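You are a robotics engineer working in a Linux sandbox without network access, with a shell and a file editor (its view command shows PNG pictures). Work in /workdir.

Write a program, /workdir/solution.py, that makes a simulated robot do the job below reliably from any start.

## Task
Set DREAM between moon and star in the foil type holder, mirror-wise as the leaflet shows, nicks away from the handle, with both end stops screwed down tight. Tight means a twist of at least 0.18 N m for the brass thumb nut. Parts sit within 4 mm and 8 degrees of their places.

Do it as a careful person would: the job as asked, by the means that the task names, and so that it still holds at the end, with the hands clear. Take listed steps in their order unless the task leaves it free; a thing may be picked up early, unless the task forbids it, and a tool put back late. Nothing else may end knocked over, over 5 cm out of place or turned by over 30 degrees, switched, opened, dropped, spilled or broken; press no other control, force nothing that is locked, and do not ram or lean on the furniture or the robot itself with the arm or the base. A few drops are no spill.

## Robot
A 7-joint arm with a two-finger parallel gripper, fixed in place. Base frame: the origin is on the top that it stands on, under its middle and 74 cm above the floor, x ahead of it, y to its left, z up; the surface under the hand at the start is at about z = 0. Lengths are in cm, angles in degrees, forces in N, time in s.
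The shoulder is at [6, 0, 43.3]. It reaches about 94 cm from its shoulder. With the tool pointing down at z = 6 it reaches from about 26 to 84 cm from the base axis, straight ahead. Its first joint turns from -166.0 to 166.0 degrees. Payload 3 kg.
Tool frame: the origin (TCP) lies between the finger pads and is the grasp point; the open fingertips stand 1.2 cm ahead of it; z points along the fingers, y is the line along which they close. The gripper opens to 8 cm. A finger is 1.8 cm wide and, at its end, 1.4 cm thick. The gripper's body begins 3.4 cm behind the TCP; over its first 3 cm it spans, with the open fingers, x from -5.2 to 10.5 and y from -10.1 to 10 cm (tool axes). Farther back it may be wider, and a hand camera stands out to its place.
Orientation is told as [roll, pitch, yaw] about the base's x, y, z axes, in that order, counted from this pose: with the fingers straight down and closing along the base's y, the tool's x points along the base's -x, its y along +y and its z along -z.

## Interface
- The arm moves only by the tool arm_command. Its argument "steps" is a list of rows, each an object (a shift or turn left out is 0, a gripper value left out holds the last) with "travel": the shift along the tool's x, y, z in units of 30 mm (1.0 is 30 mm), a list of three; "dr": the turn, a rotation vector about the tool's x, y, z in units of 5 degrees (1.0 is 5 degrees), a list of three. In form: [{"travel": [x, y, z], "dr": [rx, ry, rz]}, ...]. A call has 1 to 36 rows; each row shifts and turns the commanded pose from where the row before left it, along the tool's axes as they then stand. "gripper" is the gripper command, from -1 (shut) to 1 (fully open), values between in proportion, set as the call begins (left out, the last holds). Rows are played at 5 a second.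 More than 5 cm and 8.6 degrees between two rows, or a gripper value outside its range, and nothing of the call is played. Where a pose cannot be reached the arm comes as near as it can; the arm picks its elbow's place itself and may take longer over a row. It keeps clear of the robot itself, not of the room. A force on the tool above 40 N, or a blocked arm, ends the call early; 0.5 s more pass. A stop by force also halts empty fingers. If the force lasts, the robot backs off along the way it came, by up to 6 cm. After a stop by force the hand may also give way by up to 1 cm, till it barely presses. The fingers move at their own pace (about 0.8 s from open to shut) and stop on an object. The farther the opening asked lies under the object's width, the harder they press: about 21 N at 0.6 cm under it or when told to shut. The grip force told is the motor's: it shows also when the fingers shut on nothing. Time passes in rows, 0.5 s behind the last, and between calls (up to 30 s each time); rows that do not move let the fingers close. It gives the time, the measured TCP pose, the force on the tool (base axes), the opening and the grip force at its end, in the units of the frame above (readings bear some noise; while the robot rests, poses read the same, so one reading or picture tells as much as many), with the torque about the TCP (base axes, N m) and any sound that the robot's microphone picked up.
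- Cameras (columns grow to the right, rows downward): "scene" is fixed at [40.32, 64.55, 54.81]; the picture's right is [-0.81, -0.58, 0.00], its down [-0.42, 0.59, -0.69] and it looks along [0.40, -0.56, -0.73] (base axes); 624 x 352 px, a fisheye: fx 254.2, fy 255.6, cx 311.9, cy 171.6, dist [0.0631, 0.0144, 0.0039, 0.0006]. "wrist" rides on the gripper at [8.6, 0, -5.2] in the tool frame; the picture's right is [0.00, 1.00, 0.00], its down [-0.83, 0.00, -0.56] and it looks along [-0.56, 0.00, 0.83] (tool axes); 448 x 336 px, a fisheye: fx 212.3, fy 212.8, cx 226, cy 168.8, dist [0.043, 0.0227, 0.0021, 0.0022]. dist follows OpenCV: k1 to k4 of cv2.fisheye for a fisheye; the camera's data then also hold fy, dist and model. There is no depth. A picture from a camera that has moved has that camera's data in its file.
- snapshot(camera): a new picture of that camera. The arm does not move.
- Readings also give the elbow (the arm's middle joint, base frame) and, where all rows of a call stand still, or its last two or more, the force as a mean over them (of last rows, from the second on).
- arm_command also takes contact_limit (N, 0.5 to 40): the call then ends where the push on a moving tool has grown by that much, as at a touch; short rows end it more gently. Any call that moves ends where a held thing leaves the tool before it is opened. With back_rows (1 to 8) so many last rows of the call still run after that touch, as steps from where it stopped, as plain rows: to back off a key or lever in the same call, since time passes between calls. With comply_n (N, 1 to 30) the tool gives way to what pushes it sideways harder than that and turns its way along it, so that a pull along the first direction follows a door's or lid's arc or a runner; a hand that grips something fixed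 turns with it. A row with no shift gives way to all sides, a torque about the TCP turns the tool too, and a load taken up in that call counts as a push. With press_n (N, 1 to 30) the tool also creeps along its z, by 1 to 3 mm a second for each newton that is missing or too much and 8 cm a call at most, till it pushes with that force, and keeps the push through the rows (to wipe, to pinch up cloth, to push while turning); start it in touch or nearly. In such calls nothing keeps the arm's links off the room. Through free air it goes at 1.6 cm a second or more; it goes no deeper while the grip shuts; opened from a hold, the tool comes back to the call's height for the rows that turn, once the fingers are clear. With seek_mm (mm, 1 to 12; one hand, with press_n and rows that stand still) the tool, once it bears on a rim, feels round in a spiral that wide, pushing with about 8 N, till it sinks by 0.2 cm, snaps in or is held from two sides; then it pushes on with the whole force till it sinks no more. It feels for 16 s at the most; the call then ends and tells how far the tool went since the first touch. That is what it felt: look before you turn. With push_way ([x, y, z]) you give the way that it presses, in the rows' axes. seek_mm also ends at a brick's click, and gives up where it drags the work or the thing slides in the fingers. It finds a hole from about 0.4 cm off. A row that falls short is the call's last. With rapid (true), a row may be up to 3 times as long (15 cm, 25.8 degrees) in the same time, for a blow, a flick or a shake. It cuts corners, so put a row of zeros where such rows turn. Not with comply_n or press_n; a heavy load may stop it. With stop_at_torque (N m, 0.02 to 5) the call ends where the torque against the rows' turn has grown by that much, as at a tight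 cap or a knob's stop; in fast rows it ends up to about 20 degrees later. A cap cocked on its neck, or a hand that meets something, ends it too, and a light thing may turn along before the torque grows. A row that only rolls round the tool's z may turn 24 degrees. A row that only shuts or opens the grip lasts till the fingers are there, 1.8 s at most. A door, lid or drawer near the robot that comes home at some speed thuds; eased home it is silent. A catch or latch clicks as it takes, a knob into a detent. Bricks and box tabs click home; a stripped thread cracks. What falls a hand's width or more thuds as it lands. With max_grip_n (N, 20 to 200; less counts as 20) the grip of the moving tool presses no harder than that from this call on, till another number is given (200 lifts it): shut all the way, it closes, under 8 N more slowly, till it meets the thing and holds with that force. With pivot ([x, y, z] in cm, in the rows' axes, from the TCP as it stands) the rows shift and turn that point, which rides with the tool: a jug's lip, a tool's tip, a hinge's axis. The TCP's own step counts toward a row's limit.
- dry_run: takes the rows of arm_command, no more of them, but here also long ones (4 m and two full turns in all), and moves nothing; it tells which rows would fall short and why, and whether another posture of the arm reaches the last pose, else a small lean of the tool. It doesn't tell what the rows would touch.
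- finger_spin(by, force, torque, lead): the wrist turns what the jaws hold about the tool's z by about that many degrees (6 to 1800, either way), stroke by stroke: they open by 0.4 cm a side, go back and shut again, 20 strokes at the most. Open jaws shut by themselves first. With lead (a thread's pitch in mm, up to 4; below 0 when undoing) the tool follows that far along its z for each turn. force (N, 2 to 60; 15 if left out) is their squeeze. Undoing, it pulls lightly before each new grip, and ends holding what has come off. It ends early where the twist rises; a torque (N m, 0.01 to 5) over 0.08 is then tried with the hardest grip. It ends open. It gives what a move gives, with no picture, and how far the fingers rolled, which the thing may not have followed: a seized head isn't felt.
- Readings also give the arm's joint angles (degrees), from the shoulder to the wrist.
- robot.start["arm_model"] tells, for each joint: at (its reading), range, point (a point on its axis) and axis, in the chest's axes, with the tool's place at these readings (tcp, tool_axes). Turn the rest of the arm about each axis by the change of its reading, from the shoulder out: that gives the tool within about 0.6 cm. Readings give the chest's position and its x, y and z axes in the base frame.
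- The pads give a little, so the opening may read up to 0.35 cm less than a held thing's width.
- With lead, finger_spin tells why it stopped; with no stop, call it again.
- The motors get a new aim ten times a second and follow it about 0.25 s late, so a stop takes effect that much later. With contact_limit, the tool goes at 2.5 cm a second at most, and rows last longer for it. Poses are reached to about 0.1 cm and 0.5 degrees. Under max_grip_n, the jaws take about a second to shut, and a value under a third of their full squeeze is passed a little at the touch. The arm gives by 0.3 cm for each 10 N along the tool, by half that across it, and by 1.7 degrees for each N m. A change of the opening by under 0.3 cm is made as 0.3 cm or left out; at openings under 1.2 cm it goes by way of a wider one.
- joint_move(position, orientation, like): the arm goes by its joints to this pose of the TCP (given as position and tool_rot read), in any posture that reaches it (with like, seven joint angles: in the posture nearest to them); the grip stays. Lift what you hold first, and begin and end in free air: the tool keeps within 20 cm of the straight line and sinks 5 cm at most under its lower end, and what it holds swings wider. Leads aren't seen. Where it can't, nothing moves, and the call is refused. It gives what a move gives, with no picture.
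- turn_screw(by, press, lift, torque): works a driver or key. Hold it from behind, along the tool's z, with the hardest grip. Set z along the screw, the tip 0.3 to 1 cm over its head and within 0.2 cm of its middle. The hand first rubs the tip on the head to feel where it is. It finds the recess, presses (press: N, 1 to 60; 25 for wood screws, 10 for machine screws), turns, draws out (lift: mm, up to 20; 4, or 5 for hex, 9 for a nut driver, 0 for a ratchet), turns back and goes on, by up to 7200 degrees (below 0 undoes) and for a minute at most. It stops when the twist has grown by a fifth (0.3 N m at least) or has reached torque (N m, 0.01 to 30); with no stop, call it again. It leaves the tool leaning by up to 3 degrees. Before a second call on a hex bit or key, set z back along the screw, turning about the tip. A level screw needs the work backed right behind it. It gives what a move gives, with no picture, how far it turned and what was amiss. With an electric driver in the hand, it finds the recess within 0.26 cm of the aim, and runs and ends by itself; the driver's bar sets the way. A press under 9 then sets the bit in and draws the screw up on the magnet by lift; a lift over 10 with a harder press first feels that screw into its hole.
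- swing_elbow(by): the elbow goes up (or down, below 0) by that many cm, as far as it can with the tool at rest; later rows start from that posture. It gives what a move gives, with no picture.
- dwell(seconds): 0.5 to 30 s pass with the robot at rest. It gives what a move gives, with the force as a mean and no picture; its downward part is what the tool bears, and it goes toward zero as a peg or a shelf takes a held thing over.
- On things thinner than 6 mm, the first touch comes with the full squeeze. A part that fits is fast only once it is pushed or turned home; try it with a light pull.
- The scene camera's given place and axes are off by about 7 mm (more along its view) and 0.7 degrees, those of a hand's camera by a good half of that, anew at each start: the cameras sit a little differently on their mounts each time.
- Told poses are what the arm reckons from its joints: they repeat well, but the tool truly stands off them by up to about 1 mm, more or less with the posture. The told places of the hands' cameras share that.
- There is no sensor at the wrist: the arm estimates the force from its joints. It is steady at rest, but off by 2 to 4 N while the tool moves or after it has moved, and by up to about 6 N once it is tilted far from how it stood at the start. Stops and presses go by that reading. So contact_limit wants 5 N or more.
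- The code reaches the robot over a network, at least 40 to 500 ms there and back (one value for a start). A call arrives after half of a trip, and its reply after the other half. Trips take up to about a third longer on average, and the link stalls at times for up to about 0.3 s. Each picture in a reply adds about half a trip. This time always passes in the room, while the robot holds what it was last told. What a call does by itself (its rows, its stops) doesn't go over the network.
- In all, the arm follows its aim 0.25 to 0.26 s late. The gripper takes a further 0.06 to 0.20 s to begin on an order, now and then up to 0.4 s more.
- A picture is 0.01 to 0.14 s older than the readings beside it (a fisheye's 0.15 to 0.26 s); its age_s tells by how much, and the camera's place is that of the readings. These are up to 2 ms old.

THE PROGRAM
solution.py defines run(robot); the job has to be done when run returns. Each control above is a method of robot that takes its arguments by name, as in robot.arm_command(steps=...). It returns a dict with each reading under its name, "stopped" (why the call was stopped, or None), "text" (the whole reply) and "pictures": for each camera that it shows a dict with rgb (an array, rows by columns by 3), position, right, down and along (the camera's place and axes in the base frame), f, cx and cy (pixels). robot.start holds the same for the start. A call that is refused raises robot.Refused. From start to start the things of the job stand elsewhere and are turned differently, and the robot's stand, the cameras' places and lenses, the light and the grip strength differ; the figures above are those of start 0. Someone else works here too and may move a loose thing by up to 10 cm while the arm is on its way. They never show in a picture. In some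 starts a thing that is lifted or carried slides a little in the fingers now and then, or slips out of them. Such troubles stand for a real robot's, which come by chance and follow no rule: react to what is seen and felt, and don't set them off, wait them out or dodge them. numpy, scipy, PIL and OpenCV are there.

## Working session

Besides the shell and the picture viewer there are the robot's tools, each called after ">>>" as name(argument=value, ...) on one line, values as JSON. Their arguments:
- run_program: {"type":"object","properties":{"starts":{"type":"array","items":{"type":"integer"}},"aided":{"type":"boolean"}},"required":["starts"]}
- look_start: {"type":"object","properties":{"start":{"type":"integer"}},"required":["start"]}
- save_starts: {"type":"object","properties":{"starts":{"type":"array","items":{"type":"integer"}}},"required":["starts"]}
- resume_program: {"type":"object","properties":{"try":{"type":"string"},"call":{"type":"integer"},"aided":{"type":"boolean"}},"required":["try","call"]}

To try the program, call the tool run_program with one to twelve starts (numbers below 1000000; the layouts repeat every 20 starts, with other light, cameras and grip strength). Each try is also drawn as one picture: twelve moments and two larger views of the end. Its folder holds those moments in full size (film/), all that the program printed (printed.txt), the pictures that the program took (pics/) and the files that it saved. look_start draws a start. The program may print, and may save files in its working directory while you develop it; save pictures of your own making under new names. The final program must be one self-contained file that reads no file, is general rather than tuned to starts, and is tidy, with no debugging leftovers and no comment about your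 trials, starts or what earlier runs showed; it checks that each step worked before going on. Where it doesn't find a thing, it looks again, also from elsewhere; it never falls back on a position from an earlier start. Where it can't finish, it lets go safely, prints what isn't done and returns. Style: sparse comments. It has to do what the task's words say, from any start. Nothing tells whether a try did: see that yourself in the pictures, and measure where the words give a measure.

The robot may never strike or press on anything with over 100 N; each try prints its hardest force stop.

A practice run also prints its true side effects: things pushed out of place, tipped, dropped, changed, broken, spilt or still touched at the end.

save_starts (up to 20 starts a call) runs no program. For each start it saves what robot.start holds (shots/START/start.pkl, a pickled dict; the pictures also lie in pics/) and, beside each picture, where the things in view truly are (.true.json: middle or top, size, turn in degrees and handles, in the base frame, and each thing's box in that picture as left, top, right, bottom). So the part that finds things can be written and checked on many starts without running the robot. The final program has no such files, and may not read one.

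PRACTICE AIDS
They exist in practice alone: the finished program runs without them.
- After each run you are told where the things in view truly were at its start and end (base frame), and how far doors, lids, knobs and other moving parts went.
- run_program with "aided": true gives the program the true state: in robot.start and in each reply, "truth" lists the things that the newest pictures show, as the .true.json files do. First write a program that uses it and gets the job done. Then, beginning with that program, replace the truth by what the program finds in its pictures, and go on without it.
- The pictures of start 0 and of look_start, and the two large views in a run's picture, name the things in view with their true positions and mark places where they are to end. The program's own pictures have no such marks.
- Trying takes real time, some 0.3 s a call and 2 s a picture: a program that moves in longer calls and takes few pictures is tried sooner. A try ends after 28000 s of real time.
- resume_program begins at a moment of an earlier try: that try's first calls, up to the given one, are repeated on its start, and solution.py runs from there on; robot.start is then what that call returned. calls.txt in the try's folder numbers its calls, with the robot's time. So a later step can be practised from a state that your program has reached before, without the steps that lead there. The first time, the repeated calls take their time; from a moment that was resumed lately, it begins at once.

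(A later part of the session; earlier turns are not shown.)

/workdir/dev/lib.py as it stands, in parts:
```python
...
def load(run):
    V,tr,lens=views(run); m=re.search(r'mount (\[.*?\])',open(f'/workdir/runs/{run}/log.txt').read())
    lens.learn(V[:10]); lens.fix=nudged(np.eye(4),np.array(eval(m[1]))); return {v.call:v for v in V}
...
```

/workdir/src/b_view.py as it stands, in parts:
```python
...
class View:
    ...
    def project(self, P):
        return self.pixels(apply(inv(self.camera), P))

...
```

>>> run_program(starts=[101,103,105,106,107,110,114])

```text
start 101: the program ran to its end; ended at 1955 s after 1310 calls; force stops 1, the hardest at 52 N; side effects: none; picture: runs/018_start101/film.png
truly, at the start (base frame, cm): foil type holder middle [18.0, 30.0, 1.7], turned 0.0 degrees; star ornament middle [61.1, 22.9, 1.2], turned 46.0 degrees; brass letter m middle [-15.6, 30.3, 2.4], turned -162.0 degrees; brass letter a middle [41.0, 26.3, 2.4], turned -19.0 degrees; brass letter e middle [-8.9, 32.2, 2.4], turned 21.0 degrees; brass letter r middle [-17.3, 23.0, 2.4], turned 9.0 degrees; brass letter d middle [49.7, 31.3, 2.4], turned -7.0 degrees; moon ornament middle [-10.5, 24.8, 2.4], turned 102.0 degrees; black end stop middle [-18.9, 37.5, 2.5], turned 15.0 degrees; black end stop middle [46.3, 40.0, 2.5], turned -13.0 degrees; brass thumb nut middle [-9.3, 47.6, 1.3], turned -164.0 degrees; brass thumb nut middle [45.3, 47.0, 1.3], turned 169.0 degrees; foil type leaflet middle [17.1, 59.0, 13.3], turned 1.0 degrees; ten dollar note middle [20.0, 85.0, 18.0], its own corners [[16.7, 92.8, 18.0], [16.7, 77.2, 18.0], [23.3, 77.2, 18.0], [23.3, 92.8, 18.0]], 100% lying open; brass letter l middle [45.9, 32.1, 2.4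], turned 170.0 degrees; brass letter k middle [-3.8, 26.6, 2.4], turned 15.0 degrees
truly, at the end (base frame, cm): foil type holder middle [18.1, 30.6, 1.7], turned -1.0 degrees; star ornament middle [11.5, 26.8, 3.6], turned -1.0 degrees; brass letter m middle [14.0, 26.8, 3.6], turned -1.0 degrees; brass letter a middle [16.5, 26.7, 3.6], turned -1.0 degrees; brass letter e middle [18.5, 26.7, 3.6], turned -1.0 degrees; brass letter r middle [20.4, 26.7, 3.6], turned -1.0 degrees; brass letter d middle [22.5, 26.6, 3.6], turned -1.0 degrees; moon ornament middle [24.7, 26.7, 3.6], turned -1.0 degrees; black end stop middle [7.1, 26.9, 2.3], turned 179.0 degrees; black end stop middle [29.1, 26.6, 2.3], turned 0.0 degrees; brass thumb nut middle [5.3, 26.8, 2.7], turned 110.0 degrees; brass thumb nut middle [30.8, 26.6, 2.7], turned -25.0 degrees; brass letter k middle [-3.8, 26.6, 2.4], turned 15.0 degrees; foil type leaflet middle [17.1, 59.0, 13.3], turned 1.0 degrees; brass letter l middle [45.9, 32.1, 2.4], turned 170.0 degrees; first type board middle [-12.5, 32.0, 0.6], turned 15.0 degrees

start 103: the program ran to its end; ended at 1666 s after 1045 calls; force stops 0; side effects: none; picture: runs/018_start103/film.png
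truly, at the start (base frame, cm): foil type holder middle [28.0, 30.0, 1.7], turned 0.0 degrees; star ornament middle [44.6, 24.2, 1.2], turned 143.0 degrees; brass letter m middle [-7.6, 30.1, 2.4], turned 177.0 degrees; brass letter a middle [51.4, 23.7, 2.4], turned -6.0 degrees; brass letter e middle [-0.7, 29.4, 2.4], turned 0.0 degrees; brass letter r middle [-11.8, 23.8, 2.4], turned -12.0 degrees; brass letter d middle [61.8, 30.5, 2.4], turned -84.0 degrees; moon ornament middle [-4.8, 23.1, 2.4], turned 81.0 degrees; black end stop middle [-8.1, 38.0, 2.5], turned -6.0 degrees; black end stop middle [50.1, 40.0, 2.5], turned 127.0 degrees; brass thumb nut middle [-12.2, 48.0, 1.0], turned -141.0 degrees; brass thumb nut middle [49.3, 28.4, 2.2], turned 82.0 degrees
truly, at the end (base frame, cm): foil type holder middle [30.3, 34.4, 1.7], turned -10.0 degrees; star ornament middle [44.6, 24.2, 1.2], turned 143.0 degrees; brass letter m middle [-7.6, 30.1, 2.4], turned 177.0 degrees; brass letter a middle [51.4, 23.7, 2.4], turned -6.0 degrees; brass letter e middle [-0.7, 29.4, 2.4], turned 0.0 degrees; brass letter r middle [-11.8, 23.8, 2.4], turned -12.0 degrees; brass letter d middle [61.8, 30.5, 2.4], turned -84.0 degrees; moon ornament middle [-4.8, 23.1, 2.4], turned 81.0 degrees; black end stop middle [18.9, 32.6, 3.0], turned 170.0 degrees; black end stop middle [40.3, 28.5, 2.3], turned -11.0 degrees; brass thumb nut middle [-12.2, 48.0, 1.0], turned -141.0 degrees; brass thumb nut middle [49.3, 28.4, 2.2], turned 82.0 degrees; first type board middle [-4.1, 30.6, 0.6], turned -6.0 degrees; brass letter k middle [2.2, 22.4, 2.4], turned -6.0 degrees
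Not done: stop, nut, nut, star, M, A, E, moon, D, R (the stop is not to be found).

start 105: the program ran to its end; ended at 1521 s after 907 calls; force stops 0; side effects: none; picture: runs/018_start105/film.png
truly, at the start (base frame, cm): foil type holder middle [-1.4, 33.9, 1.7], turned 45.0 degrees; star ornament middle [23.2, 39.1, 1.2], turned -83.0 degrees; brass letter a middle [20.6, 45.7, 2.4], turned 41.0 degrees; brass letter d middle [22.9, 58.0, 2.4], turned -37.0 degrees; black end stop middle [-37.0, 11.2, 2.5], turned 179.0 degrees; black end stop middle [11.6, 57.3, 2.5], turned 47.0 degrees; brass thumb nut middle [2.7, 64.6, 1.0], turned -14.0 degrees; brass letter l middle [18.1, 52.9, 2.4], turned -130.0 degrees; foil type leaflet middle [-21.0, 53.6, 13.3], turned 45.0 degrees; second type board middle [20.0, 56.0, 0.6], turned 47.0 degrees; brass letter p middle [25.4, 50.8, 2.4], turned 44.0 degrees
truly, at the end (base frame, cm): foil type holder middle [-1.0, 34.9, 1.7], turned 40.0 degrees; star ornament middle [-3.6, 27.7, 3.6], turned 40.0 degrees; brass letter m middle [-1.6, 29.3, 3.6], turned 40.0 degrees; brass letter a middle [0.4, 30.9, 3.6], turned 39.0 degrees; brass letter e middle [2.0, 32.2, 3.6], turned 40.0 degrees; brass letter r middle [3.5, 33.5, 3.6], turned 40.0 degrees; brass letter d middle [5.2, 35.0, 3.6], turned 40.0 degrees; moon ornament middle [6.7, 36.3, 3.6], turned 40.0 degrees; black end stop middle [-7.0, 24.9, 2.3], turned -140.0 degrees; black end stop middle [9.9, 39.0, 2.3], turned 38.0 degrees; brass thumb nut middle [-8.3, 23.7, 2.7], turned 53.0 degrees; brass thumb nut middle [11.3, 40.0, 2.7], turned 154.0 degrees; foil type leaflet middle [-21.0, 53.6, 13.3], turned 45.0 degrees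; brass letter l middle [18.1, 52.9, 2.4], turned -130.0 degrees; brass letter p middle [25.4, 50.8, 2.4], turned 44.0 degrees; second type board middle [20.0, 56.0, 0.6], turned 47.0 degrees

start 106: the program ran to its end; ended at 1543 s after 845 calls; force stops 0; side effects: none; picture: runs/018_start106/film.png
truly, at the start (base frame, cm): foil type holder middle [28.0, 30.0, 1.7], turned 0.0 degrees; star ornament middle [54.5, 16.5, 1.2], turned -59.0 degrees; brass letter m middle [-7.8, 29.7, 2.4], turned -27.0 degrees; brass letter a middle [58.8, 24.1, 2.4], turned 147.0 degrees; brass letter e middle [-2.5, 28.8, 2.4], turned -1.0 degrees; brass letter r middle [-13.8, 23.5, 2.4], turned -13.0 degrees; brass letter d middle [65.0, 31.0, 2.4], turned -80.0 degrees; moon ornament middle [-6.8, 22.6, 2.4], turned 80.0 degrees; black end stop middle [-9.2, 39.7, 2.5], turned 139.0 degrees; black end stop middle [59.2, 39.2, 2.5], turned 1.0 degrees; brass thumb nut middle [-3.0, 35.1, 2.2], turned -26.0 degrees; brass thumb nut middle [56.5, 30.3, 2.2], turned -158.0 degrees; foil type leaflet middle [27.1, 56.9, 13.3], turned 1.0 degrees; dollar coin middle [3.0, 79.0, 18.1], turned -90.0 degrees; banded goose print bed socks middle [16.0, 87.0, 19.8], turned -90.0 degrees; ten dollar note middle [30.0, 85.0, 18.0], its own corners [[26.7, 92.8, 18.0], [26.7, 77.2, 18.0], [33.3, 77.2, 18.0], [33.3, 92.8, 18.0]], 100% lying open
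truly, at the end (base frame, cm): foil type holder middle [30.0, 35.4, 1.7], turned -10.0 degrees; star ornament middle [22.8, 32.6, 3.6], turned -10.0 degrees; brass letter m middle [25.4, 32.3, 3.6], turned -10.0 degrees; brass letter a middle [27.8, 31.8, 3.6], turned -9.0 degrees; brass letter e middle [29.9, 31.4, 3.6], turned -10.0 degrees; brass letter r middle [31.9, 31.1, 3.6], turned -9.0 degrees; brass letter d middle [34.1, 30.7, 3.6], turned -9.0 degrees; moon ornament middle [36.1, 30.4, 3.6], turned -9.0 degrees; black end stop middle [18.5, 33.4, 2.3], turned 171.0 degrees; black end stop middle [40.3, 29.7, 2.3], turned -10.0 degrees; brass thumb nut middle [16.8, 33.7, 2.7], turned 107.0 degrees; brass thumb nut middle [42.0, 29.4, 2.7], turned 99.0 degrees; foil type leaflet middle [27.1, 56.9, 13.3], turned 1.0 degrees; first type board middle [-5.8, 30.0, 0.6], turned -7.0 degrees; brass letter l middle [60.7, 31.5, 2.4], turned -176.0 degrees; second type board middle [64.1, 32.3, 0.6], turned 1.0 degrees
Not done: the last check and the holder's return (the holder cannot be slid to where the hand has room).

start 107: the program ran to its end; ended at 1085 s after 717 calls; force stops 0; side effects: none; picture: runs/018_start107/film.png
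truly, at the start (base frame, cm): foil type holder middle [43.0, 30.0, 1.7], turned 0.0 degrees; star ornament middle [79.6, 15.5, 1.2], turned -154.0 degrees; brass letter m middle [8.9, 30.4, 2.4], turned 178.0 degrees; brass letter a middle [68.2, 25.0, 2.4], turned 2.0 degrees; brass letter e middle [15.9, 29.8, 2.4], turned 1.0 degrees; brass letter r middle [4.9, 24.0, 2.4], turned -11.0 degrees; brass letter d middle [77.6, 33.1, 2.4], turned -76.0 degrees; moon ornament middle [11.8, 23.4, 2.4], turned 82.0 degrees; black end stop middle [8.2, 38.3, 2.5], turned -5.0 degrees; black end stop middle [65.4, 40.2, 2.5], turned -141.0 degrees; brass thumb nut middle [1.0, 45.1, 1.0], turned -147.0 degrees; brass thumb nut middle [76.6, 44.8, 2.2], turned 150.0 degrees; brass letter l middle [70.7, 32.1, 2.4], turned -169.0 degrees; brass letter p middle [75.1, 26.0, 2.4], turned 5.0 degrees; second type board middle [74.0, 33.4, 0.6], turned 8.0 degrees; foil type leaflet middle [41.9, 60.1, 13.3], turned 1.0 degrees
truly, at the end (base frame, cm): foil type holder middle [43.0, 30.0, 1.7], turned 0.0 degrees; star ornament middle [36.4, 26.2, 3.6], turned 0.0 degrees; brass letter m middle [38.9, 26.1, 3.6], turned 0.0 degrees; brass letter a middle [41.4, 26.1, 3.6], turned 0.0 degrees; brass letter e middle [43.5, 26.1, 3.6], turned 0.0 degrees; brass letter r middle [45.7, 26.1, 3.6], turned 0.0 degrees; brass letter d middle [47.8, 26.1, 3.6], turned 0.0 degrees; moon ornament middle [49.8, 26.1, 3.6], turned 0.0 degrees; black end stop middle [32.0, 26.1, 2.3], turned -180.0 degrees; black end stop middle [54.1, 26.2, 2.3], turned 0.0 degrees; brass thumb nut middle [30.2, 26.1, 2.7], turned 93.0 degrees; brass thumb nut middle [55.8, 26.2, 2.7], turned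 61.0 degrees; brass letter k middle [18.8, 22.9, 2.4], turned -5.0 degrees; first type board middle [12.4, 30.9, 0.6], turned -5.0 degrees; foil type leaflet middle [41.9, 60.1, 13.3], turned 1.0 degrees; brass letter l middle [70.7, 32.1, 2.4], turned -169.0 degrees

start 110: the program ran to its end; ended at 1407 s after 719 calls; force stops 0; side effects: none; picture: runs/018_start110/film.png
truly, at the start (base frame, cm): foil type holder middle [23.0, 30.0, 1.7], turned 0.0 degrees; star ornament middle [47.3, 18.2, 1.2], turned -153.0 degrees; brass letter m middle [-14.9, 29.7, 2.4], turned 163.0 degrees; brass letter a middle [49.2, 22.8, 2.4], turned 71.0 degrees; brass letter e middle [-4.7, 27.6, 2.4], turned 169.0 degrees; brass letter r middle [-18.0, 23.5, 2.4], turned -17.0 degrees; brass letter d middle [58.7, 30.6, 2.4], turned -89.0 degrees; moon ornament middle [-11.1, 22.2, 2.4], turned 76.0 degrees; black end stop middle [-13.1, 37.3, 2.5], turned -11.0 degrees; black end stop middle [49.8, 37.6, 2.5], turned -150.0 degrees; brass thumb nut middle [-5.5, 49.3, 1.0], turned -142.0 degrees; brass thumb nut middle [55.1, 45.2, 1.3], turned 177.0 degrees; foil type leaflet middle [21.8, 59.1, 13.3], turned -1.0 degrees; brass letter l middle [51.7, 31.1, 2.4], turned 178.0 degrees; ten dollar note middle [25.0, 85.0, 18.0], its own corners [[21.7, 92.8, 18.0], [21.7, 77.2, 18.0], [28.3, 77.2, 18.0], [28.3, 92.8, 18.0]], 100% lying open
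truly, at the end (base frame, cm): foil type holder middle [25.1, 35.8, 1.7], turned -10.0 degrees; star ornament middle [17.9, 33.1, 3.6], turned -9.0 degrees; brass letter m middle [20.4, 32.7, 3.6], turned -10.0 degrees; brass letter a middle [22.9, 32.2, 3.6], turned -10.0 degrees; brass letter e middle [24.9, 31.9, 3.6], turned -10.0 degrees; brass letter r middle [-18.0, 23.5, 2.4], turned -17.0 degrees; brass letter d middle [58.7, 30.6, 2.4], turned -89.0 degrees; moon ornament middle [-11.2, 22.2, 2.4], turned 76.0 degrees; black end stop middle [13.6, 33.9, 2.3], turned 171.0 degrees; black end stop middle [35.3, 30.2, 2.3], turned -10.0 degrees; brass thumb nut middle [11.9, 34.1, 2.7], turned -172.0 degrees; brass thumb nut middle [37.0, 29.9, 2.7], turned 122.0 degrees; brass letter k middle [-4.3, 20.8, 2.4], turned -11.0 degrees; first type board middle [-9.7, 29.5, 0.6], turned -11.0 degrees
Not done: moon, D, R (the moon is no longer where it was).

start 114: the program ran to its end; ended at 2169 s after 1137 calls; force stops 0; side effects: none; picture: runs/018_start114/film.png
truly, at the start (base frame, cm): foil type holder middle [27.8, 26.6, 1.7], turned -115.0 degrees; star ornament middle [63.0, 19.6, 2.4], turned 163.0 degrees; brass letter m middle [-16.0, 32.2, 2.4], turned -91.0 degrees; brass letter a middle [46.6, 26.2, 2.4], turned 95.0 degrees; brass letter e middle [-8.3, 29.0, 2.4], turned -5.0 degrees; brass letter r middle [-19.8, 24.3, 2.4], turned -17.0 degrees; brass letter d middle [58.9, 30.9, 2.4], turned -93.0 degrees; moon ornament middle [-12.9, 23.0, 2.4], turned 76.0 degrees; black end stop middle [-13.4, 39.7, 2.5], turned 41.0 degrees; black end stop middle [51.9, 39.8, 2.5], turned -9.0 degrees; brass thumb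 nut middle [-10.9, 49.8, 1.0], turned -46.0 degrees; brass thumb nut middle [68.2, 28.9, 1.3], turned -98.0 degrees; brass letter p middle [54.4, 24.8, 2.4], turned -12.0 degrees; brass letter l middle [52.0, 31.9, 2.4], turned 174.0 degrees; second type board middle [55.5, 32.2, 0.6], turned -9.0 degrees
truly, at the end (base frame, cm): foil type holder middle [28.3, 26.6, 1.7], turned -115.0 degrees; star ornament middle [27.5, 34.3, 3.6], turned -116.0 degrees; brass letter m middle [26.4, 31.9, 3.6], turned -116.0 degrees; brass letter a middle [25.4, 29.7, 3.6], turned -116.0 degrees; brass letter e middle [24.4, 27.7, 3.6], turned -115.0 degrees; brass letter r middle [23.6, 25.9, 3.6], turned -116.0 degrees; brass letter d middle [22.7, 24.0, 3.6], turned -116.0 degrees; moon ornament middle [21.8, 22.1, 3.6], turned -115.0 degrees; black end stop middle [29.3, 38.3, 2.3], turned 64.0 degrees; black end stop middle [20.0, 18.3, 2.3], turned -115.0 degrees; brass thumb nut middle [19.3, 16.7, 2.7], turned 168.0 degrees; brass thumb nut middle [30.2, 39.8, 2.7], turned 0.0 degrees; brass letter l middle [52.0, 31.9, 2.4], turned 174.0 degrees; foil type leaflet middle [29.6, 58.6, 13.3], turned -4.0 degrees; brass letter p middle [54.4, 24.8, 2.4], turned -12.0 degrees; brass letter k middle [-6.0, 21.7, 2.4], turned -11.0 degrees
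truly, parts that move: samples drawer slides from 0 (shut) to 446 (open) mm: 0 at the start, 0 to 0 on the way, 0 at the end
```

```bash
cd /workdir; dev/sm 018_ | cut -c1-760
```

```text
018_start101 drag@62 FORCE52@69 drag@80 stop@128 down@149 stop@188 down@198x2 nut@327 down@337x2 nut@514 down@524 star@562 down@573x2 M@629 A@661 down@682x2 E@745 moon@775 D@805 down@815 B1.9@880 B1.8@887 B2.0@894 B1.8@901x2 B2.0@912x2 down@922 !E could not be reached@938 dry@957x3 E@992 dry@1043x3 POSTURE@1047 dry@1049x3 D@1083 B1.9@1107 B2.0@1114x2 B1.8@1125x2 B2.0@1139 B1.9@1146 down@1151 E@1189 D@1221 down@1242 R@1279 star@1285 M@1285 A@1285 moon@1285 E@1285 D@1285 R@1285 drag@1287 star@1309 M@1309 A@1309 moon@1309 E@1309 D@1309 R@1309
018_start103 drag@55 stop@104 !arm stopped on its way (stopped in row 5: held thing left tool@118 B0.8@157 stop@173 !stop is no longer where it was@181 dry@197x3 POSTURE@201 dry@203x6 POSTURE@294 dry@296x6 POSTURE@301 dry@303x6 POSTURE@314 dry@316x3 !stop is not to be found@324 dry@399x3 POSTURE@403 dry@404x3 !stop is not to be found@412 dry@484x9 POSTURE@497 dry@499x3 !stop is not to be found@505x2 dry@657x3 POSTURE@661 dry@663x6 POSTURE@673 dry@675x3 !stop is not to be found@681 dry@757x3 POSTURE@761 dry@763x3 !stop is not to be found@771x2 dry@916x3 POSTURE@920 dry@922x6 POSTURE@932 dry@934x3 !stop is not to be found@940 dry@1013x3 POSTURE@1017 dry@1019x6 POSTURE@1029 dry@1031x6 POSTURE@1036 dry@1038x3 !stop is not to be found@1044
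018_start105 drag@69x2 stop@136 dry@137x12 stop@179 down@193 nut@375 down@385 B0.8@411x2 nut@520 B0.5@544x2 B0.4@558 B0.7@565 B0.5@572 star@587 M@622 A@652 down@665 E@703 down@715 dry@733x3 POSTURE@737 dry@739x8 POSTURE@751 dry@752x3 moon@792 D@824 down@836 R@873 dry@877x3 LINE@882 drag@884 LINE@906
018_start106 drag@49x2 !arm stopped on its way (stopped in row 6: held thing left tool@95 down@126x2 B0.8@172 stop@188x2 nut@358x2 star@496 down@506 M@543 B0.4@567 A@582 down@593 E@631 !moon is no longer where it was@635 !arm stopped on its way (stopped in row 11: arm was blocked (ar@643 POSTURE@645 !moon did not come up@657 down@721 moon@759 D@791 down@801 R@838 LINE@844 !holder cannot be slid to where hand has room@844x3
018_start107 dry@58 !arm stopped on its way (stopped in row 7: held thing left tool@68 stop@114x2 nut@245 down@255 nut@362 dry@367 B0.5@385 star@400x2 down@442 M@477 A@507 E@539 down@560 moon@596 down@606 D@643 !R is no longer where it was@647 dry@657x6 POSTURE@664 down@675 R@710 LINE@716
018_start110 drag@58 stop@104 B0.6@128 stop@144 nut@251 down@261x2 nut@396 down@406 star@444 down@454 M@490 A@522 down@533 E@571 !moon is no longer where it was@575x12
018_start114 drag@62 down@98 !stop did not come up@116 stop@179x2 down@222 !arm stopped on its way (stopped in row 20: held thing left too@238 dry@269x3 POSTURE@273 dry@275x6 down@293 nut@436x2 star@587 M@616 down@626 !arm stopped on its way (stopped in row 13: held thing left too@646 !arm stopped on its way (stopped in row 18: held thing left too@683 !arm stopped on its way (stopped in row 13: held thing left too@729 dry@754x6 POSTURE@761 down@797x2 A@848 down@858 !arm stopped on its way (stopped in row 7: held thing left tool@878 down@912x3 E@982 down@992 moon@1030 D@1060 down@1070 R@1107 LINE@1113 drag@1115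 LINE@1136
```

```bash
cd /workdir && N=200 W=100 dev/lg 018_start101 540 890 | grep "SITS\|slot\|take R"; echo; N=12 W=170 dev/lg 018_start101 866 880 "dry\|  id" | cut -c1-150;  echo; N=200 W=130 dev/lg 018_start105 520 590 | grep "take\|hold \|BLOCK\|SITS\|holder"
```

```text
549|57   slot -6.61 6.61 -6.01
562|58 SITS star [-0.03,0.01,0.01,-0.01,-0.0,0.81] 961.10
618|67   slot -4.04 6.51 -3.44
629|68 SITS M [-0.03,0.06,-0.14,-0.02,-0.0,-0.19] 1050.70
648|70   slot -1.61 6.66 -1.01
661|71 SITS A [0.05,0.03,-0.18,0.0,-0.01,-0.25] 1087.80
734|83   slot 0.63 6.91 1.23
745|84 SITS E [0.31,-0.03,-0.06,-0.02,0.04,-1.27] 1193.80
764|86   slot 2.67 6.86 6.26
775|87 SITS moon [-0.19,-0.0,-0.19,-0.0,-0.01,-0.72] 1230.50
794|90   slot 2.80 4.60 4.00
805|90 SITS D [-0.17,-0.02,-0.15,-0.02,-0.01,0.9] 1266.70
807|91 take R <[-17.41,22.98,2.12] yaw 9.1 up [0.03,0.04,1.0]> close [-0.97,0.26,0.0] lean 41 [0.12,
858|156 take R <[38.37,10.42,1.0] yaw -69.8> close [-0.0,-1.0,-0.0] lean 0 [0.0,0.0,1.2] 3.90
875|157   slot 2.69 2.50 2.59

866|156   mv 2 [38.32,10.46,2.1] [-0.04,0.04,-0.07] [0.0, 0.0, 110.5] F [-1.08,-0.47,-0.81] w 2.48 {'gripper': -1.0}
866|156   grip 2.48 43.00
867|157   hold 0.76 [-0.04,0.02,-0.08,0.06,1.52,-0.04]
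868|157   mv 4 [38.32,10.46,6.6] [-0.02,0.04,-0.0] [0.0, 0.0, 110.5] F [-1.8,0.7,-3.7] w 2.48
870|157   mv 13 [20.7,34.1,8.54] [-0.06,0.03,-0.14] [0.3, 0.1, -179.2] F [-1.0,1.62,-2.83] w 2.48
873|157   mv 4 [13.64,34.03,8.9] [0.05,-0.04,0.01] [0.3, 0.1, -179.2] F [-0.75,0.52,-3.18] w 2.48
875|157   mv 2 [20.64,34.13,8.4] [0.05,0.0,-0.01] [0.3, 0.0, -179.2] F [-2.8,0.7,-4.2] w 2.48
875|157   holder 0.80 [-0.02,-0.04,-0.08,0.05,-0.02,0.17] <[18.17,34.02,0.13] yaw 0.9>
875|157   hold 0.53 [0.06,-0.01,-0.06,0.29,0.1,-0.13]
875|157   confirm E 2.31 [-0.04,0.0,-0.03,-0.0,-0.0,0.37]
875|157   confirm D 2.35 [-0.03,0.0,0.03,-0.01,0.0,-0.42]
875|157   slot 2.69 2.50 2.59

520|59   holder 0.74 [0.08,0.08,-0.05,0.02,0.01,-0.24] <[0.15,37.51,-0.08] yaw 19.1>
520|59 SITS nut [-0.03,-0.05,-0.01,-0.0,-0.0,-2.15] 957.70
522|60 take star <[23.2,39.17,1.0] yaw -83.0> close [-0.0,-1.0,-0.0] lean -10 [0.25,0.0,1.43] 3.90
531|60   hold 0.65 [0.01,-0.03,0.05,0.46,-0.53,0.14]
539|61   holder 0.65 [-0.06,-0.02,0.14,0.0,-0.05,0.33] <[0.09,37.5,0.06] yaw 19.5>
539|61   hold 0.72 [0.1,0.01,0.02,0.2,-0.35,-0.29]
544|61 BLOCKED 0 0 [0.03,-0.06,0.45,0.2,0.02,0.11]
546|61   hold 0.68 [0.06,0.0,-0.04,-0.3,1.03,0.03]
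551|61 BLOCKED 0.15 0 [0.03,-0.03,0.46,-0.2,-0.33,0.09]
553|61   hold 0.68 [0.03,0.0,-0.05,-0.18,0.41,-0.02]
558|61 BLOCKED -0.15 0 [0.07,-0.06,0.43,0.2,0.02,0.11]
560|62   hold 0.73 [0.02,0.02,-0.04,-0.17,-0.07,-0.15]
565|62 BLOCKED 0 0.20 [-0.03,0.01,0.69,-0.05,-0.17,-0.24]
567|62   hold 0.71 [0.02,0.01,-0.06,-0.14,0.33,-0.12]
572|62 BLOCKED 0 -0.20 [0.03,0.03,0.45,-0.33,0.05,0.09]
574|62   hold 0.69 [0.03,0.0,-0.06,-0.12,0.07,-0.15]
587|63   holder 0.68 [-0.01,-0.0,0.03,-0.02,-0.02,-0.0] <[0.08,37.49,0.09] yaw 19.5>
587|63 SITS star [0.25,-0.01,-0.04,-0.01,0.01,-0.55] 1035.30
590|64 take M <[-29.04,9.48,2.25] yaw -127.9> close [0.0,1.0,0.0] lean 20 [0.5,0.0,1.36] 3.90
```

```bash
cd /workdir && grep -h "^\(544\|565\|572\|579\|580\|411\)|.*mv" runs/018_start105/log.txt | cut -c1-135; grep -h "^385|.*mv" runs/018_start107/log.txt | cut -c1-135;  grep -h "take star" runs/018_start107/log.txt | cut -c1-135; echo; W=135 dev/lg 018_start103 140 182 "dry\|  id\|gripper" | grep -v "mv [124] " ; echo; W=150 dev/lg 018_start110 572 575; grep " id .*moon" runs/018_start110/log.txt | tail -2 | cut -c1-150
```

```text
411|55   mv 5 [12.19,41.72,4.28] [0.03,-0.07,0.73] [0.5, 1.9, -168.2] F [-2.1,-0.8,0.2] w 2.49 {'contact_limit': 6} stopped in row 4: t
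544|61   mv 11 [-5.52,35.59,4.92] [0.05,-0.11,0.44] [0.1, -9.6, -160.7] F [-2.1,1.3,-1.1] w 2.51 {'contact_limit': 6} stopped in row 11
565|62   mv 11 [-5.49,35.71,4.89] [-0.11,0.03,0.71] [0.4, -9.5, -161.1] F [-0.7,-1.5,0.9] w 2.51 {'contact_limit': 6} stopped in row 10
572|62   mv 11 [-5.51,35.33,4.89] [0.1,0.05,0.47] [0.6, -9.8, -160.8] F [-1.3,1.3,-0.5] w 2.51 {'contact_limit': 6} stopped in row 11: 
579|62   mv 11 [-5.2,35.68,4.92] [-0.02,-0.11,0.04] [0.1, -9.9, -160.7] F [-1.0,0.0,-0.6] w 2.51 {'contact_limit': 6}
580|62   mv 5 [-5.74,35.49,4.92] [0.01,-0.1,0.05] [0.2, -9.9, -160.7] F [1.0,-1.1,0.1] w 2.51 {'contact_limit': 6}
385|44   mv 11 [36.88,26.23,4.82] [0.09,-0.03,0.39] [-0.1, -1.3, -178.6] F [-1.0,-2.6,-0.7] w 2.50 {'contact_limit': 6} stopped in row 
364|43 take star <[79.65,15.46,1.0] yaw -154.6 up [-0.0,0.0,1.0]> close [-0.0,-1.0,-0.0] lean 0 [0.0,0.0,1.2] 3.90
402|45 take star <[36.92,26.13,3.47] yaw -0.1 up [-0.0,-0.0,1.0]> close [-0.0,-1.0,-0.0] lean 0 [0.0,0.0,1.2] 3.90

141|38   confirm stop 1.81 [-0.07,-0.03,-0.01,-0.01,-0.01,0.13]
143|38   grip 2.55 30.40
144|38   hold 0.74 [-0.1,0.02,-0.05,0.13,0.83,0.02]
147|38   mv 25 [20.46,32.3,6.29] [0.05,-0.01,-0.06] [-0.1, 0.0, -10.4] F [1.37,2.04,-2.3] w 2.55
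152|39   holder 0.80 [0.22,-0.05,-0.12,-0.05,0.03,-0.0] <[29.68,30.57,-0.02] yaw -10.6>
152|39   hold 0.76 [0.13,-0.03,-0.0,0.14,0.32,0.19]
157|39 BLOCKED 0 0 [0.06,-0.01,0.84,-0.2,0.21,-0.1]
158|39   mv 3 [20.87,32.25,5.23] [0.02,0.02,-0.01] [-0.1, -0.3, -10.5] F [0.83,0.57,-2.07] w 2.55
159|39   hold 0.78 [-0.02,-0.03,-0.02,-0.01,0.36,-0.07]
166|39   mv 7 [20.9,32.26,2.43] [-0.14,0.06,0.36] [0.2, -0.7, -10.5] F [0.0,2.6,-2.3] w 2.55 {'contact_limit': 12} stopped in row 7: th
168|39   mv 5 [20.76,32.32,7.29] [0.14,-0.04,-0.03] [0.2, -0.7, -10.5] F [0.48,1.77,-2.43] w 3.43
173|39   holder 0.75 [-0.0,0.0,0.04,0.03,-0.07,-0.05] <[29.68,30.57,0.02] yaw -10.6>
173|39   confirm stop 0.68 [-0.11,0.06,0.67,0.01,0.04,-0.2]
173|39 SITS stop [-0.11,0.04,0.67,-0.0,0.05,-0.2] 250.90
175|40   mv 3 [20.61,32.31,7.67] [0.16,-0.06,-0.02] [0.2, 0.1, -10.5] F [1.39,1.84,-1.31] w 3.43
175|40 take stop <[18.75,32.66,2.97] yaw 169.2> close [-0.0,-1.0,-0.0] lean 0 [-1.9,0.0,0.2] 3.90
181|40   confirm stop 0.85 [0.01,-0.02,0.07,0.01,0.01,-0.0]
181|40 TROUBLE the stop is no longer where it was

573|58 take moon <[-11.09,22.12,2.2] yaw 75.9> close [-0.26,0.97,0.0] lean 34 [0.65,0.17,0.99] 4.31
575|59   confirm moon 0.00 [0.0,0.0,0.0,0.0,0.0,0.0]
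575|59 TROUBLE the moon is no longer where it was
701|102   id [-11.1,22.06,2.4] moon 2.21 1.63 False <[-11.1,22.06,2.2] yaw 76.4 up [-0.0,-0.0,1.0]> [19, 26, 26]
714|106   id [-11.12,22.04,2.4] moon 2.21 1.55 False <[-11.09,22.05,2.2] yaw 76.4 up [-0.0,-0.0,1.0]> [19, 27, 26]
```

```bash
cd /workdir && grep -h "^\(16[0-7]\)|.*mv" runs/018_start103/log.txt | cut -c1-125; sed -n '/^def /,$p' dev/lib.py | grep "^def" ; cd dev && python3 - <<'E'
from lib import *
V=load('018_start103'); W=load('018_start110')
ks=[k for k in V if 158<k<200]; print(ks)
P=np.array([18.5,32.6,2.5])
def c(v,P,r=60):
    u=v.project(P[None])[0].astype(int); im=np.pad(v.rgb,((r,r),(r,r),(0,0)))[u[1]:u[1]+2*r,u[0]:u[0]+2*r]
    return cv2.resize((255*(im/255.)**.6).astype(np.uint8),(300,300),interpolation=cv2.INTER_CUBIC)
ims=[c(V[k],P) for k in (ks[1],ks[-2],ks[-1])]+[cv2.resize(W[575].rgb,(400,300))]
cv2.imwrite('/workdir/v/a.png',np.hstack(ims)[...,::-1])
E
```

```text
160|39   mv 2 [20.93,32.24,4.93] [-0.09,-0.0,0.04] [0.2, -0.7, -10.5] F [0.3,2.0,-1.6] w 2.55
161|39   mv 2 [21.0,32.24,4.91] [-0.03,-0.05,0.02] [0.2, -0.7, -10.5] F [1.2,0.1,-2.7] w 2.55
162|39   mv 2 [20.97,32.28,4.91] [-0.05,0.01,-0.03] [0.2, -0.7, -10.5] F [1.7,0.3,-2.7] w 2.55
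163|39   mv 2 [20.98,32.25,4.95] [-0.01,-0.04,-0.02] [0.2, -0.7, -10.5] F [0.3,0.9,0.4] w 2.55
164|39   mv 4 [20.98,32.25,4.0] [0.08,0.0,0.18] [0.2, -0.3, -10.5] F [0.5,2.2,2.2] w 2.55 {'contact_limit': 6}
165|39   mv 1 [20.9,32.26,4.03] [-0.0,-0.03,-0.01] [0.2, -0.7, -10.5] F [1.1,2.2,-2.3] w 2.55
166|39   mv 7 [20.9,32.26,2.43] [-0.14,0.06,0.36] [0.2, -0.7, -10.5] F [0.0,2.6,-2.3] w 2.55 {'contact_limit': 12} stopped in
167|39   mv 1 [20.76,32.32,2.79] [0.14,-0.05,-0.03] [0.2, -0.7, -10.5] F [0.98,1.31,-2.0] w 3.43 {'gripper': -0.1500000000000
def LOG(*a): pass
def tool_of(s): return pose(s['position'], Rotation.from_euler('xyz', s['tool_rot'], degrees=True).as_matrix() @ TOOL_DOWN)
def views(run):
def crop(v,p,half,items=(),zoom=None,gain=1,size=360):
def label(im,t): cv2.putText(im,str(t),(3,14),0,.5,(255,255,255),1,cv2.LINE_AA); return im
def kind_of(n):
def true_pose(t):
def load(run):
def show(ims,n=4): cv2.imwrite('/workdir/v/a.png',sheet(ims,n))
[159, 169, 172, 177, 180, 184, 187, 190, 193, 196]Traceback (most recent call last):
  File "<stdin>", line 8, in <module>
  File "<stdin>", line 7, in c
cv2.error: OpenCV(4.12.0) /io/opencv/modules/imgproc/src/resize.cpp:4208: error: (-215:Assertion failed) !ssize.empty() in function 'resize'
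```

View /workdir/v/a.png

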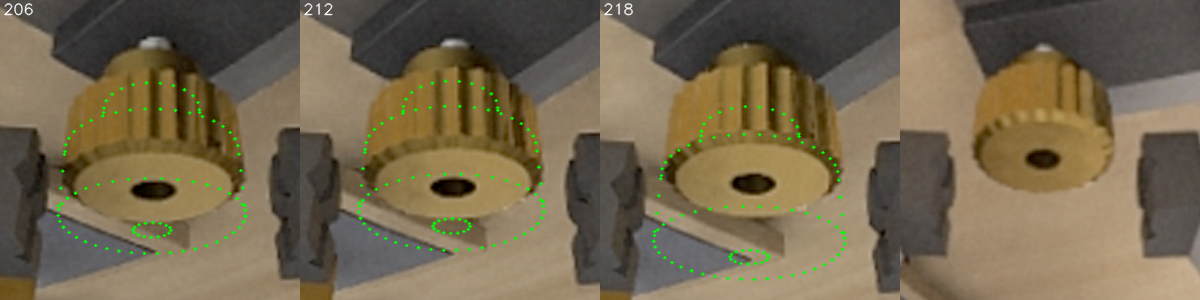

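```bash
cd /workdir/dev && cat >> lib.py <<'E'
def cut(v,P,r=60,size=300):
    u=np.clip(v.project(np.array(P,float)[None])[0].astype(int),0,(447,335)); im=np.pad(v.rgb,((r,r),(r,r),(0,0)))[u[1]:u[1]+2*r,u[0]:u[0]+2*r]
    return cv2.resize((255*(im/255.)**.6).astype(np.uint8),(size,size),interpolation=cv2.INTER_CUBIC)
def strip(ims): cv2.imwrite('/workdir/v/a.png',np.hstack(ims)[...,::-1])
E
python3 - <<'E'
from lib import *
V=load('018_start103'); W=load('018_start110')
strip([cut(V[k],[18.5,32.6,2.5]) for k in (169,184,187)]+[cv2.resize(W[575].rgb,(400,300))])
E
```

```text
(no output)
```

View /workdir/v/a.png

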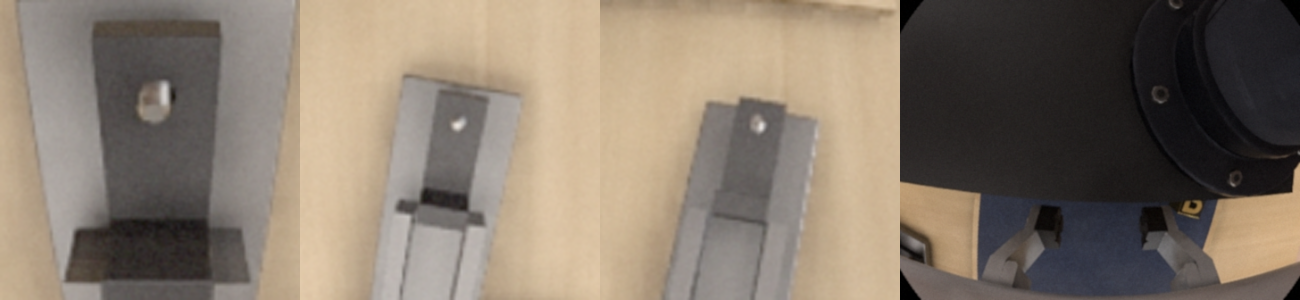

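```bash
cd /workdir && grep " id " runs/018_start106/log.txt | awk -F'|' '$1>60' | awk '{print $1,$3,$4,$5,$6}' | awk '{k=$3; if(!(k in s)){o[++n]=k}; s[k]=$0; c[k]++} END{for(i=1;i<=n;i++) print c[o[i]], s[o[i]]}'; W=140 dev/lg 018_start106 646 658 "dry\|  id" | tail -7; W=120 dev/lg 018_start101 66 80 "dry\|  id" | head -8; W=120 dev/lg 018_start101 1291 1302 "dry\|  id" | head -6;  grep -h -A1 POSTURE runs/018_start10[156]/log.txt | cut -c1-120 | head -9
```

```text
2 110|32 [49.27,39.19,1.2] stop 1.61 1.10
4 684|131 [27.86,29.1,2.3] L 0.95 0.56
44 711|210 [31.42,28.56,2.3] nut 0.54 0.51
2 669|76 [-6.58,24.32,2.4] moon 2.40 1.46
654|72   mv 2 [-6.6,23.54,3.17] [0.08,-0.11,-0.04] [0.3, 48.3, 79.7] F [-0.9,0.7,-2.6] w 3.88 {'contact_limit': 9}
655|72   mv 2 [-6.6,23.54,3.17] [0.09,-0.09,-0.04] [0.3, 48.3, 79.7] F [-0.67,0.83,-2.73] w 2.51 {'gripper': -1.0}
655|72   grip 2.51 32.70
656|72   hold 0.49 [0.02,0.0,0.03,-0.02,-0.17,0.02]
657|72   mv 4 [-6.28,25.34,7.28] [0.05,-0.05,-0.03] [0.3, 48.3, 79.7] F [1.8,0.9,-0.3] w 0.00 stopped in row 4: the held thing left the tool
657|72 TROUBLE the moon did not come up
658|72   mv 3 [-6.23,25.29,7.25] [-0.01,0.0,-0.02] [0.3, 48.3, 79.7] F [1.92,0.88,-0.22] w 0.00
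66|26   mv 1 [19.84,26.14,2.68] [-0.02,-0.08,-0.01] [-0.1, -0.2, -0.1] F [-0.1,-0.2,-1.2] w 6.20 {'contact_limit': 9}
67|26   mv 1 [19.84,26.14,2.68] [-0.09,-0.04,-0.02] [0.0, -0.2, -0.1] F [-0.43,0.25,0.46] w 4.80 {'gripper': -1.0}
68|26   mv 25 [19.93,30.65,2.59] [-0.2,-0.28,0.1] [-0.1, -0.2, 0.1] F [-2.7,-9.7,-2.3] w 4.80
69|26   mv 25 [20.03,35.17,2.51] [-0.2,-2.23,0.18] [-0.1, -0.6, 0.1] F [1.5,-0.4,-4.1] w 4.80 stopped in row 15: the for
70|26   mv 1 [19.83,32.94,2.69] [-0.03,-0.18,0.06] [-0.5, -0.4, 0.1] F [-0.86,-3.32,-2.34] w 6.32 {'gripper': 0.60000000
71|26   mv 6 [19.83,32.94,8.19] [-0.12,-0.07,-0.01] [-0.5, -0.4, 0.1] F [-1.6,0.42,-1.27] w 6.39
74|26   mv 5 [20.18,32.97,13.28] [-0.04,-0.0,0.03] [-0.2, 18.3, -0.2] F [-1.71,0.7,-1.52] w 6.39
77|27   mv 7 [25.62,32.97,10.48] [-0.11,-0.01,-0.05] [-0.6, 50.2, -0.4] F [-0.95,0.02,-0.2] w 6.39
1291|210   mv 1 [20.15,34.0,2.62] [0.11,0.01,-0.05] [0.0, 0.2, -179.4] F [-1.8,-0.7,-2.2] w 6.20 {'contact_limit': 9}
1292|210   mv 1 [20.15,34.0,2.62] [0.1,0.05,-0.04] [-0.1, 0.2, -179.0] F [-0.4,2.01,-1.72] w 4.80 {'gripper': -1.0}
1293|210   mv 22 [20.08,30.08,2.56] [0.02,0.34,0.08] [-0.1, 0.2, -179.9] F [0.1,5.8,0.2] w 4.80
1294|210   mv 22 [20.02,26.17,2.5] [0.06,0.5,0.23] [-0.3, 0.2, 179.4] F [-4.1,17.0,2.3] w 4.80
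1295|210   mv 1 [20.02,26.17,2.5] [0.05,0.52,0.21] [-0.1, 0.3, 179.3] F [-1.46,0.32,-1.71] w 6.39 {'gripper': 0.60000000
1296|210   mv 6 [20.02,26.17,8.0] [0.03,0.2,0.06] [-0.1, 0.3, 179.8] F [-1.37,-0.5,-1.95] w 6.39
1047|187 POSTURE [81.0,-4.0,33.0,155.0,4.0,29.0,30.0] [160.0,-5.0,-46.0,155.0,-23.0,29.0,94.0] 5
1048|187   refused it found no way there; nothing moved
--
737|95 POSTURE [31.0,17.0,57.0,137.0,13.0,45.0,57.0] [131.0,-4.0,-28.0,156.0,-20.0,26.0,82.0] 5
738|95   now [122.0,-4.0,-18.0,156.0,-19.0,26.0,81.0] [-0.0,-0.06,-0.03,-0.09,-0.2,-0.23]
--
751|102 POSTURE [6.0,51.0,92.0,151.0,-76.0,58.0,95.0] [153.0,7.0,-45.0,144.0,-5.0,31.0,93.0] 1.01
752|102   dry 7 [-7.01,44.98,9.12] row 7 (row 7 (row 7: the arm would meet the robot's body; short by 1.4 cm and 3.0 deg
--
```

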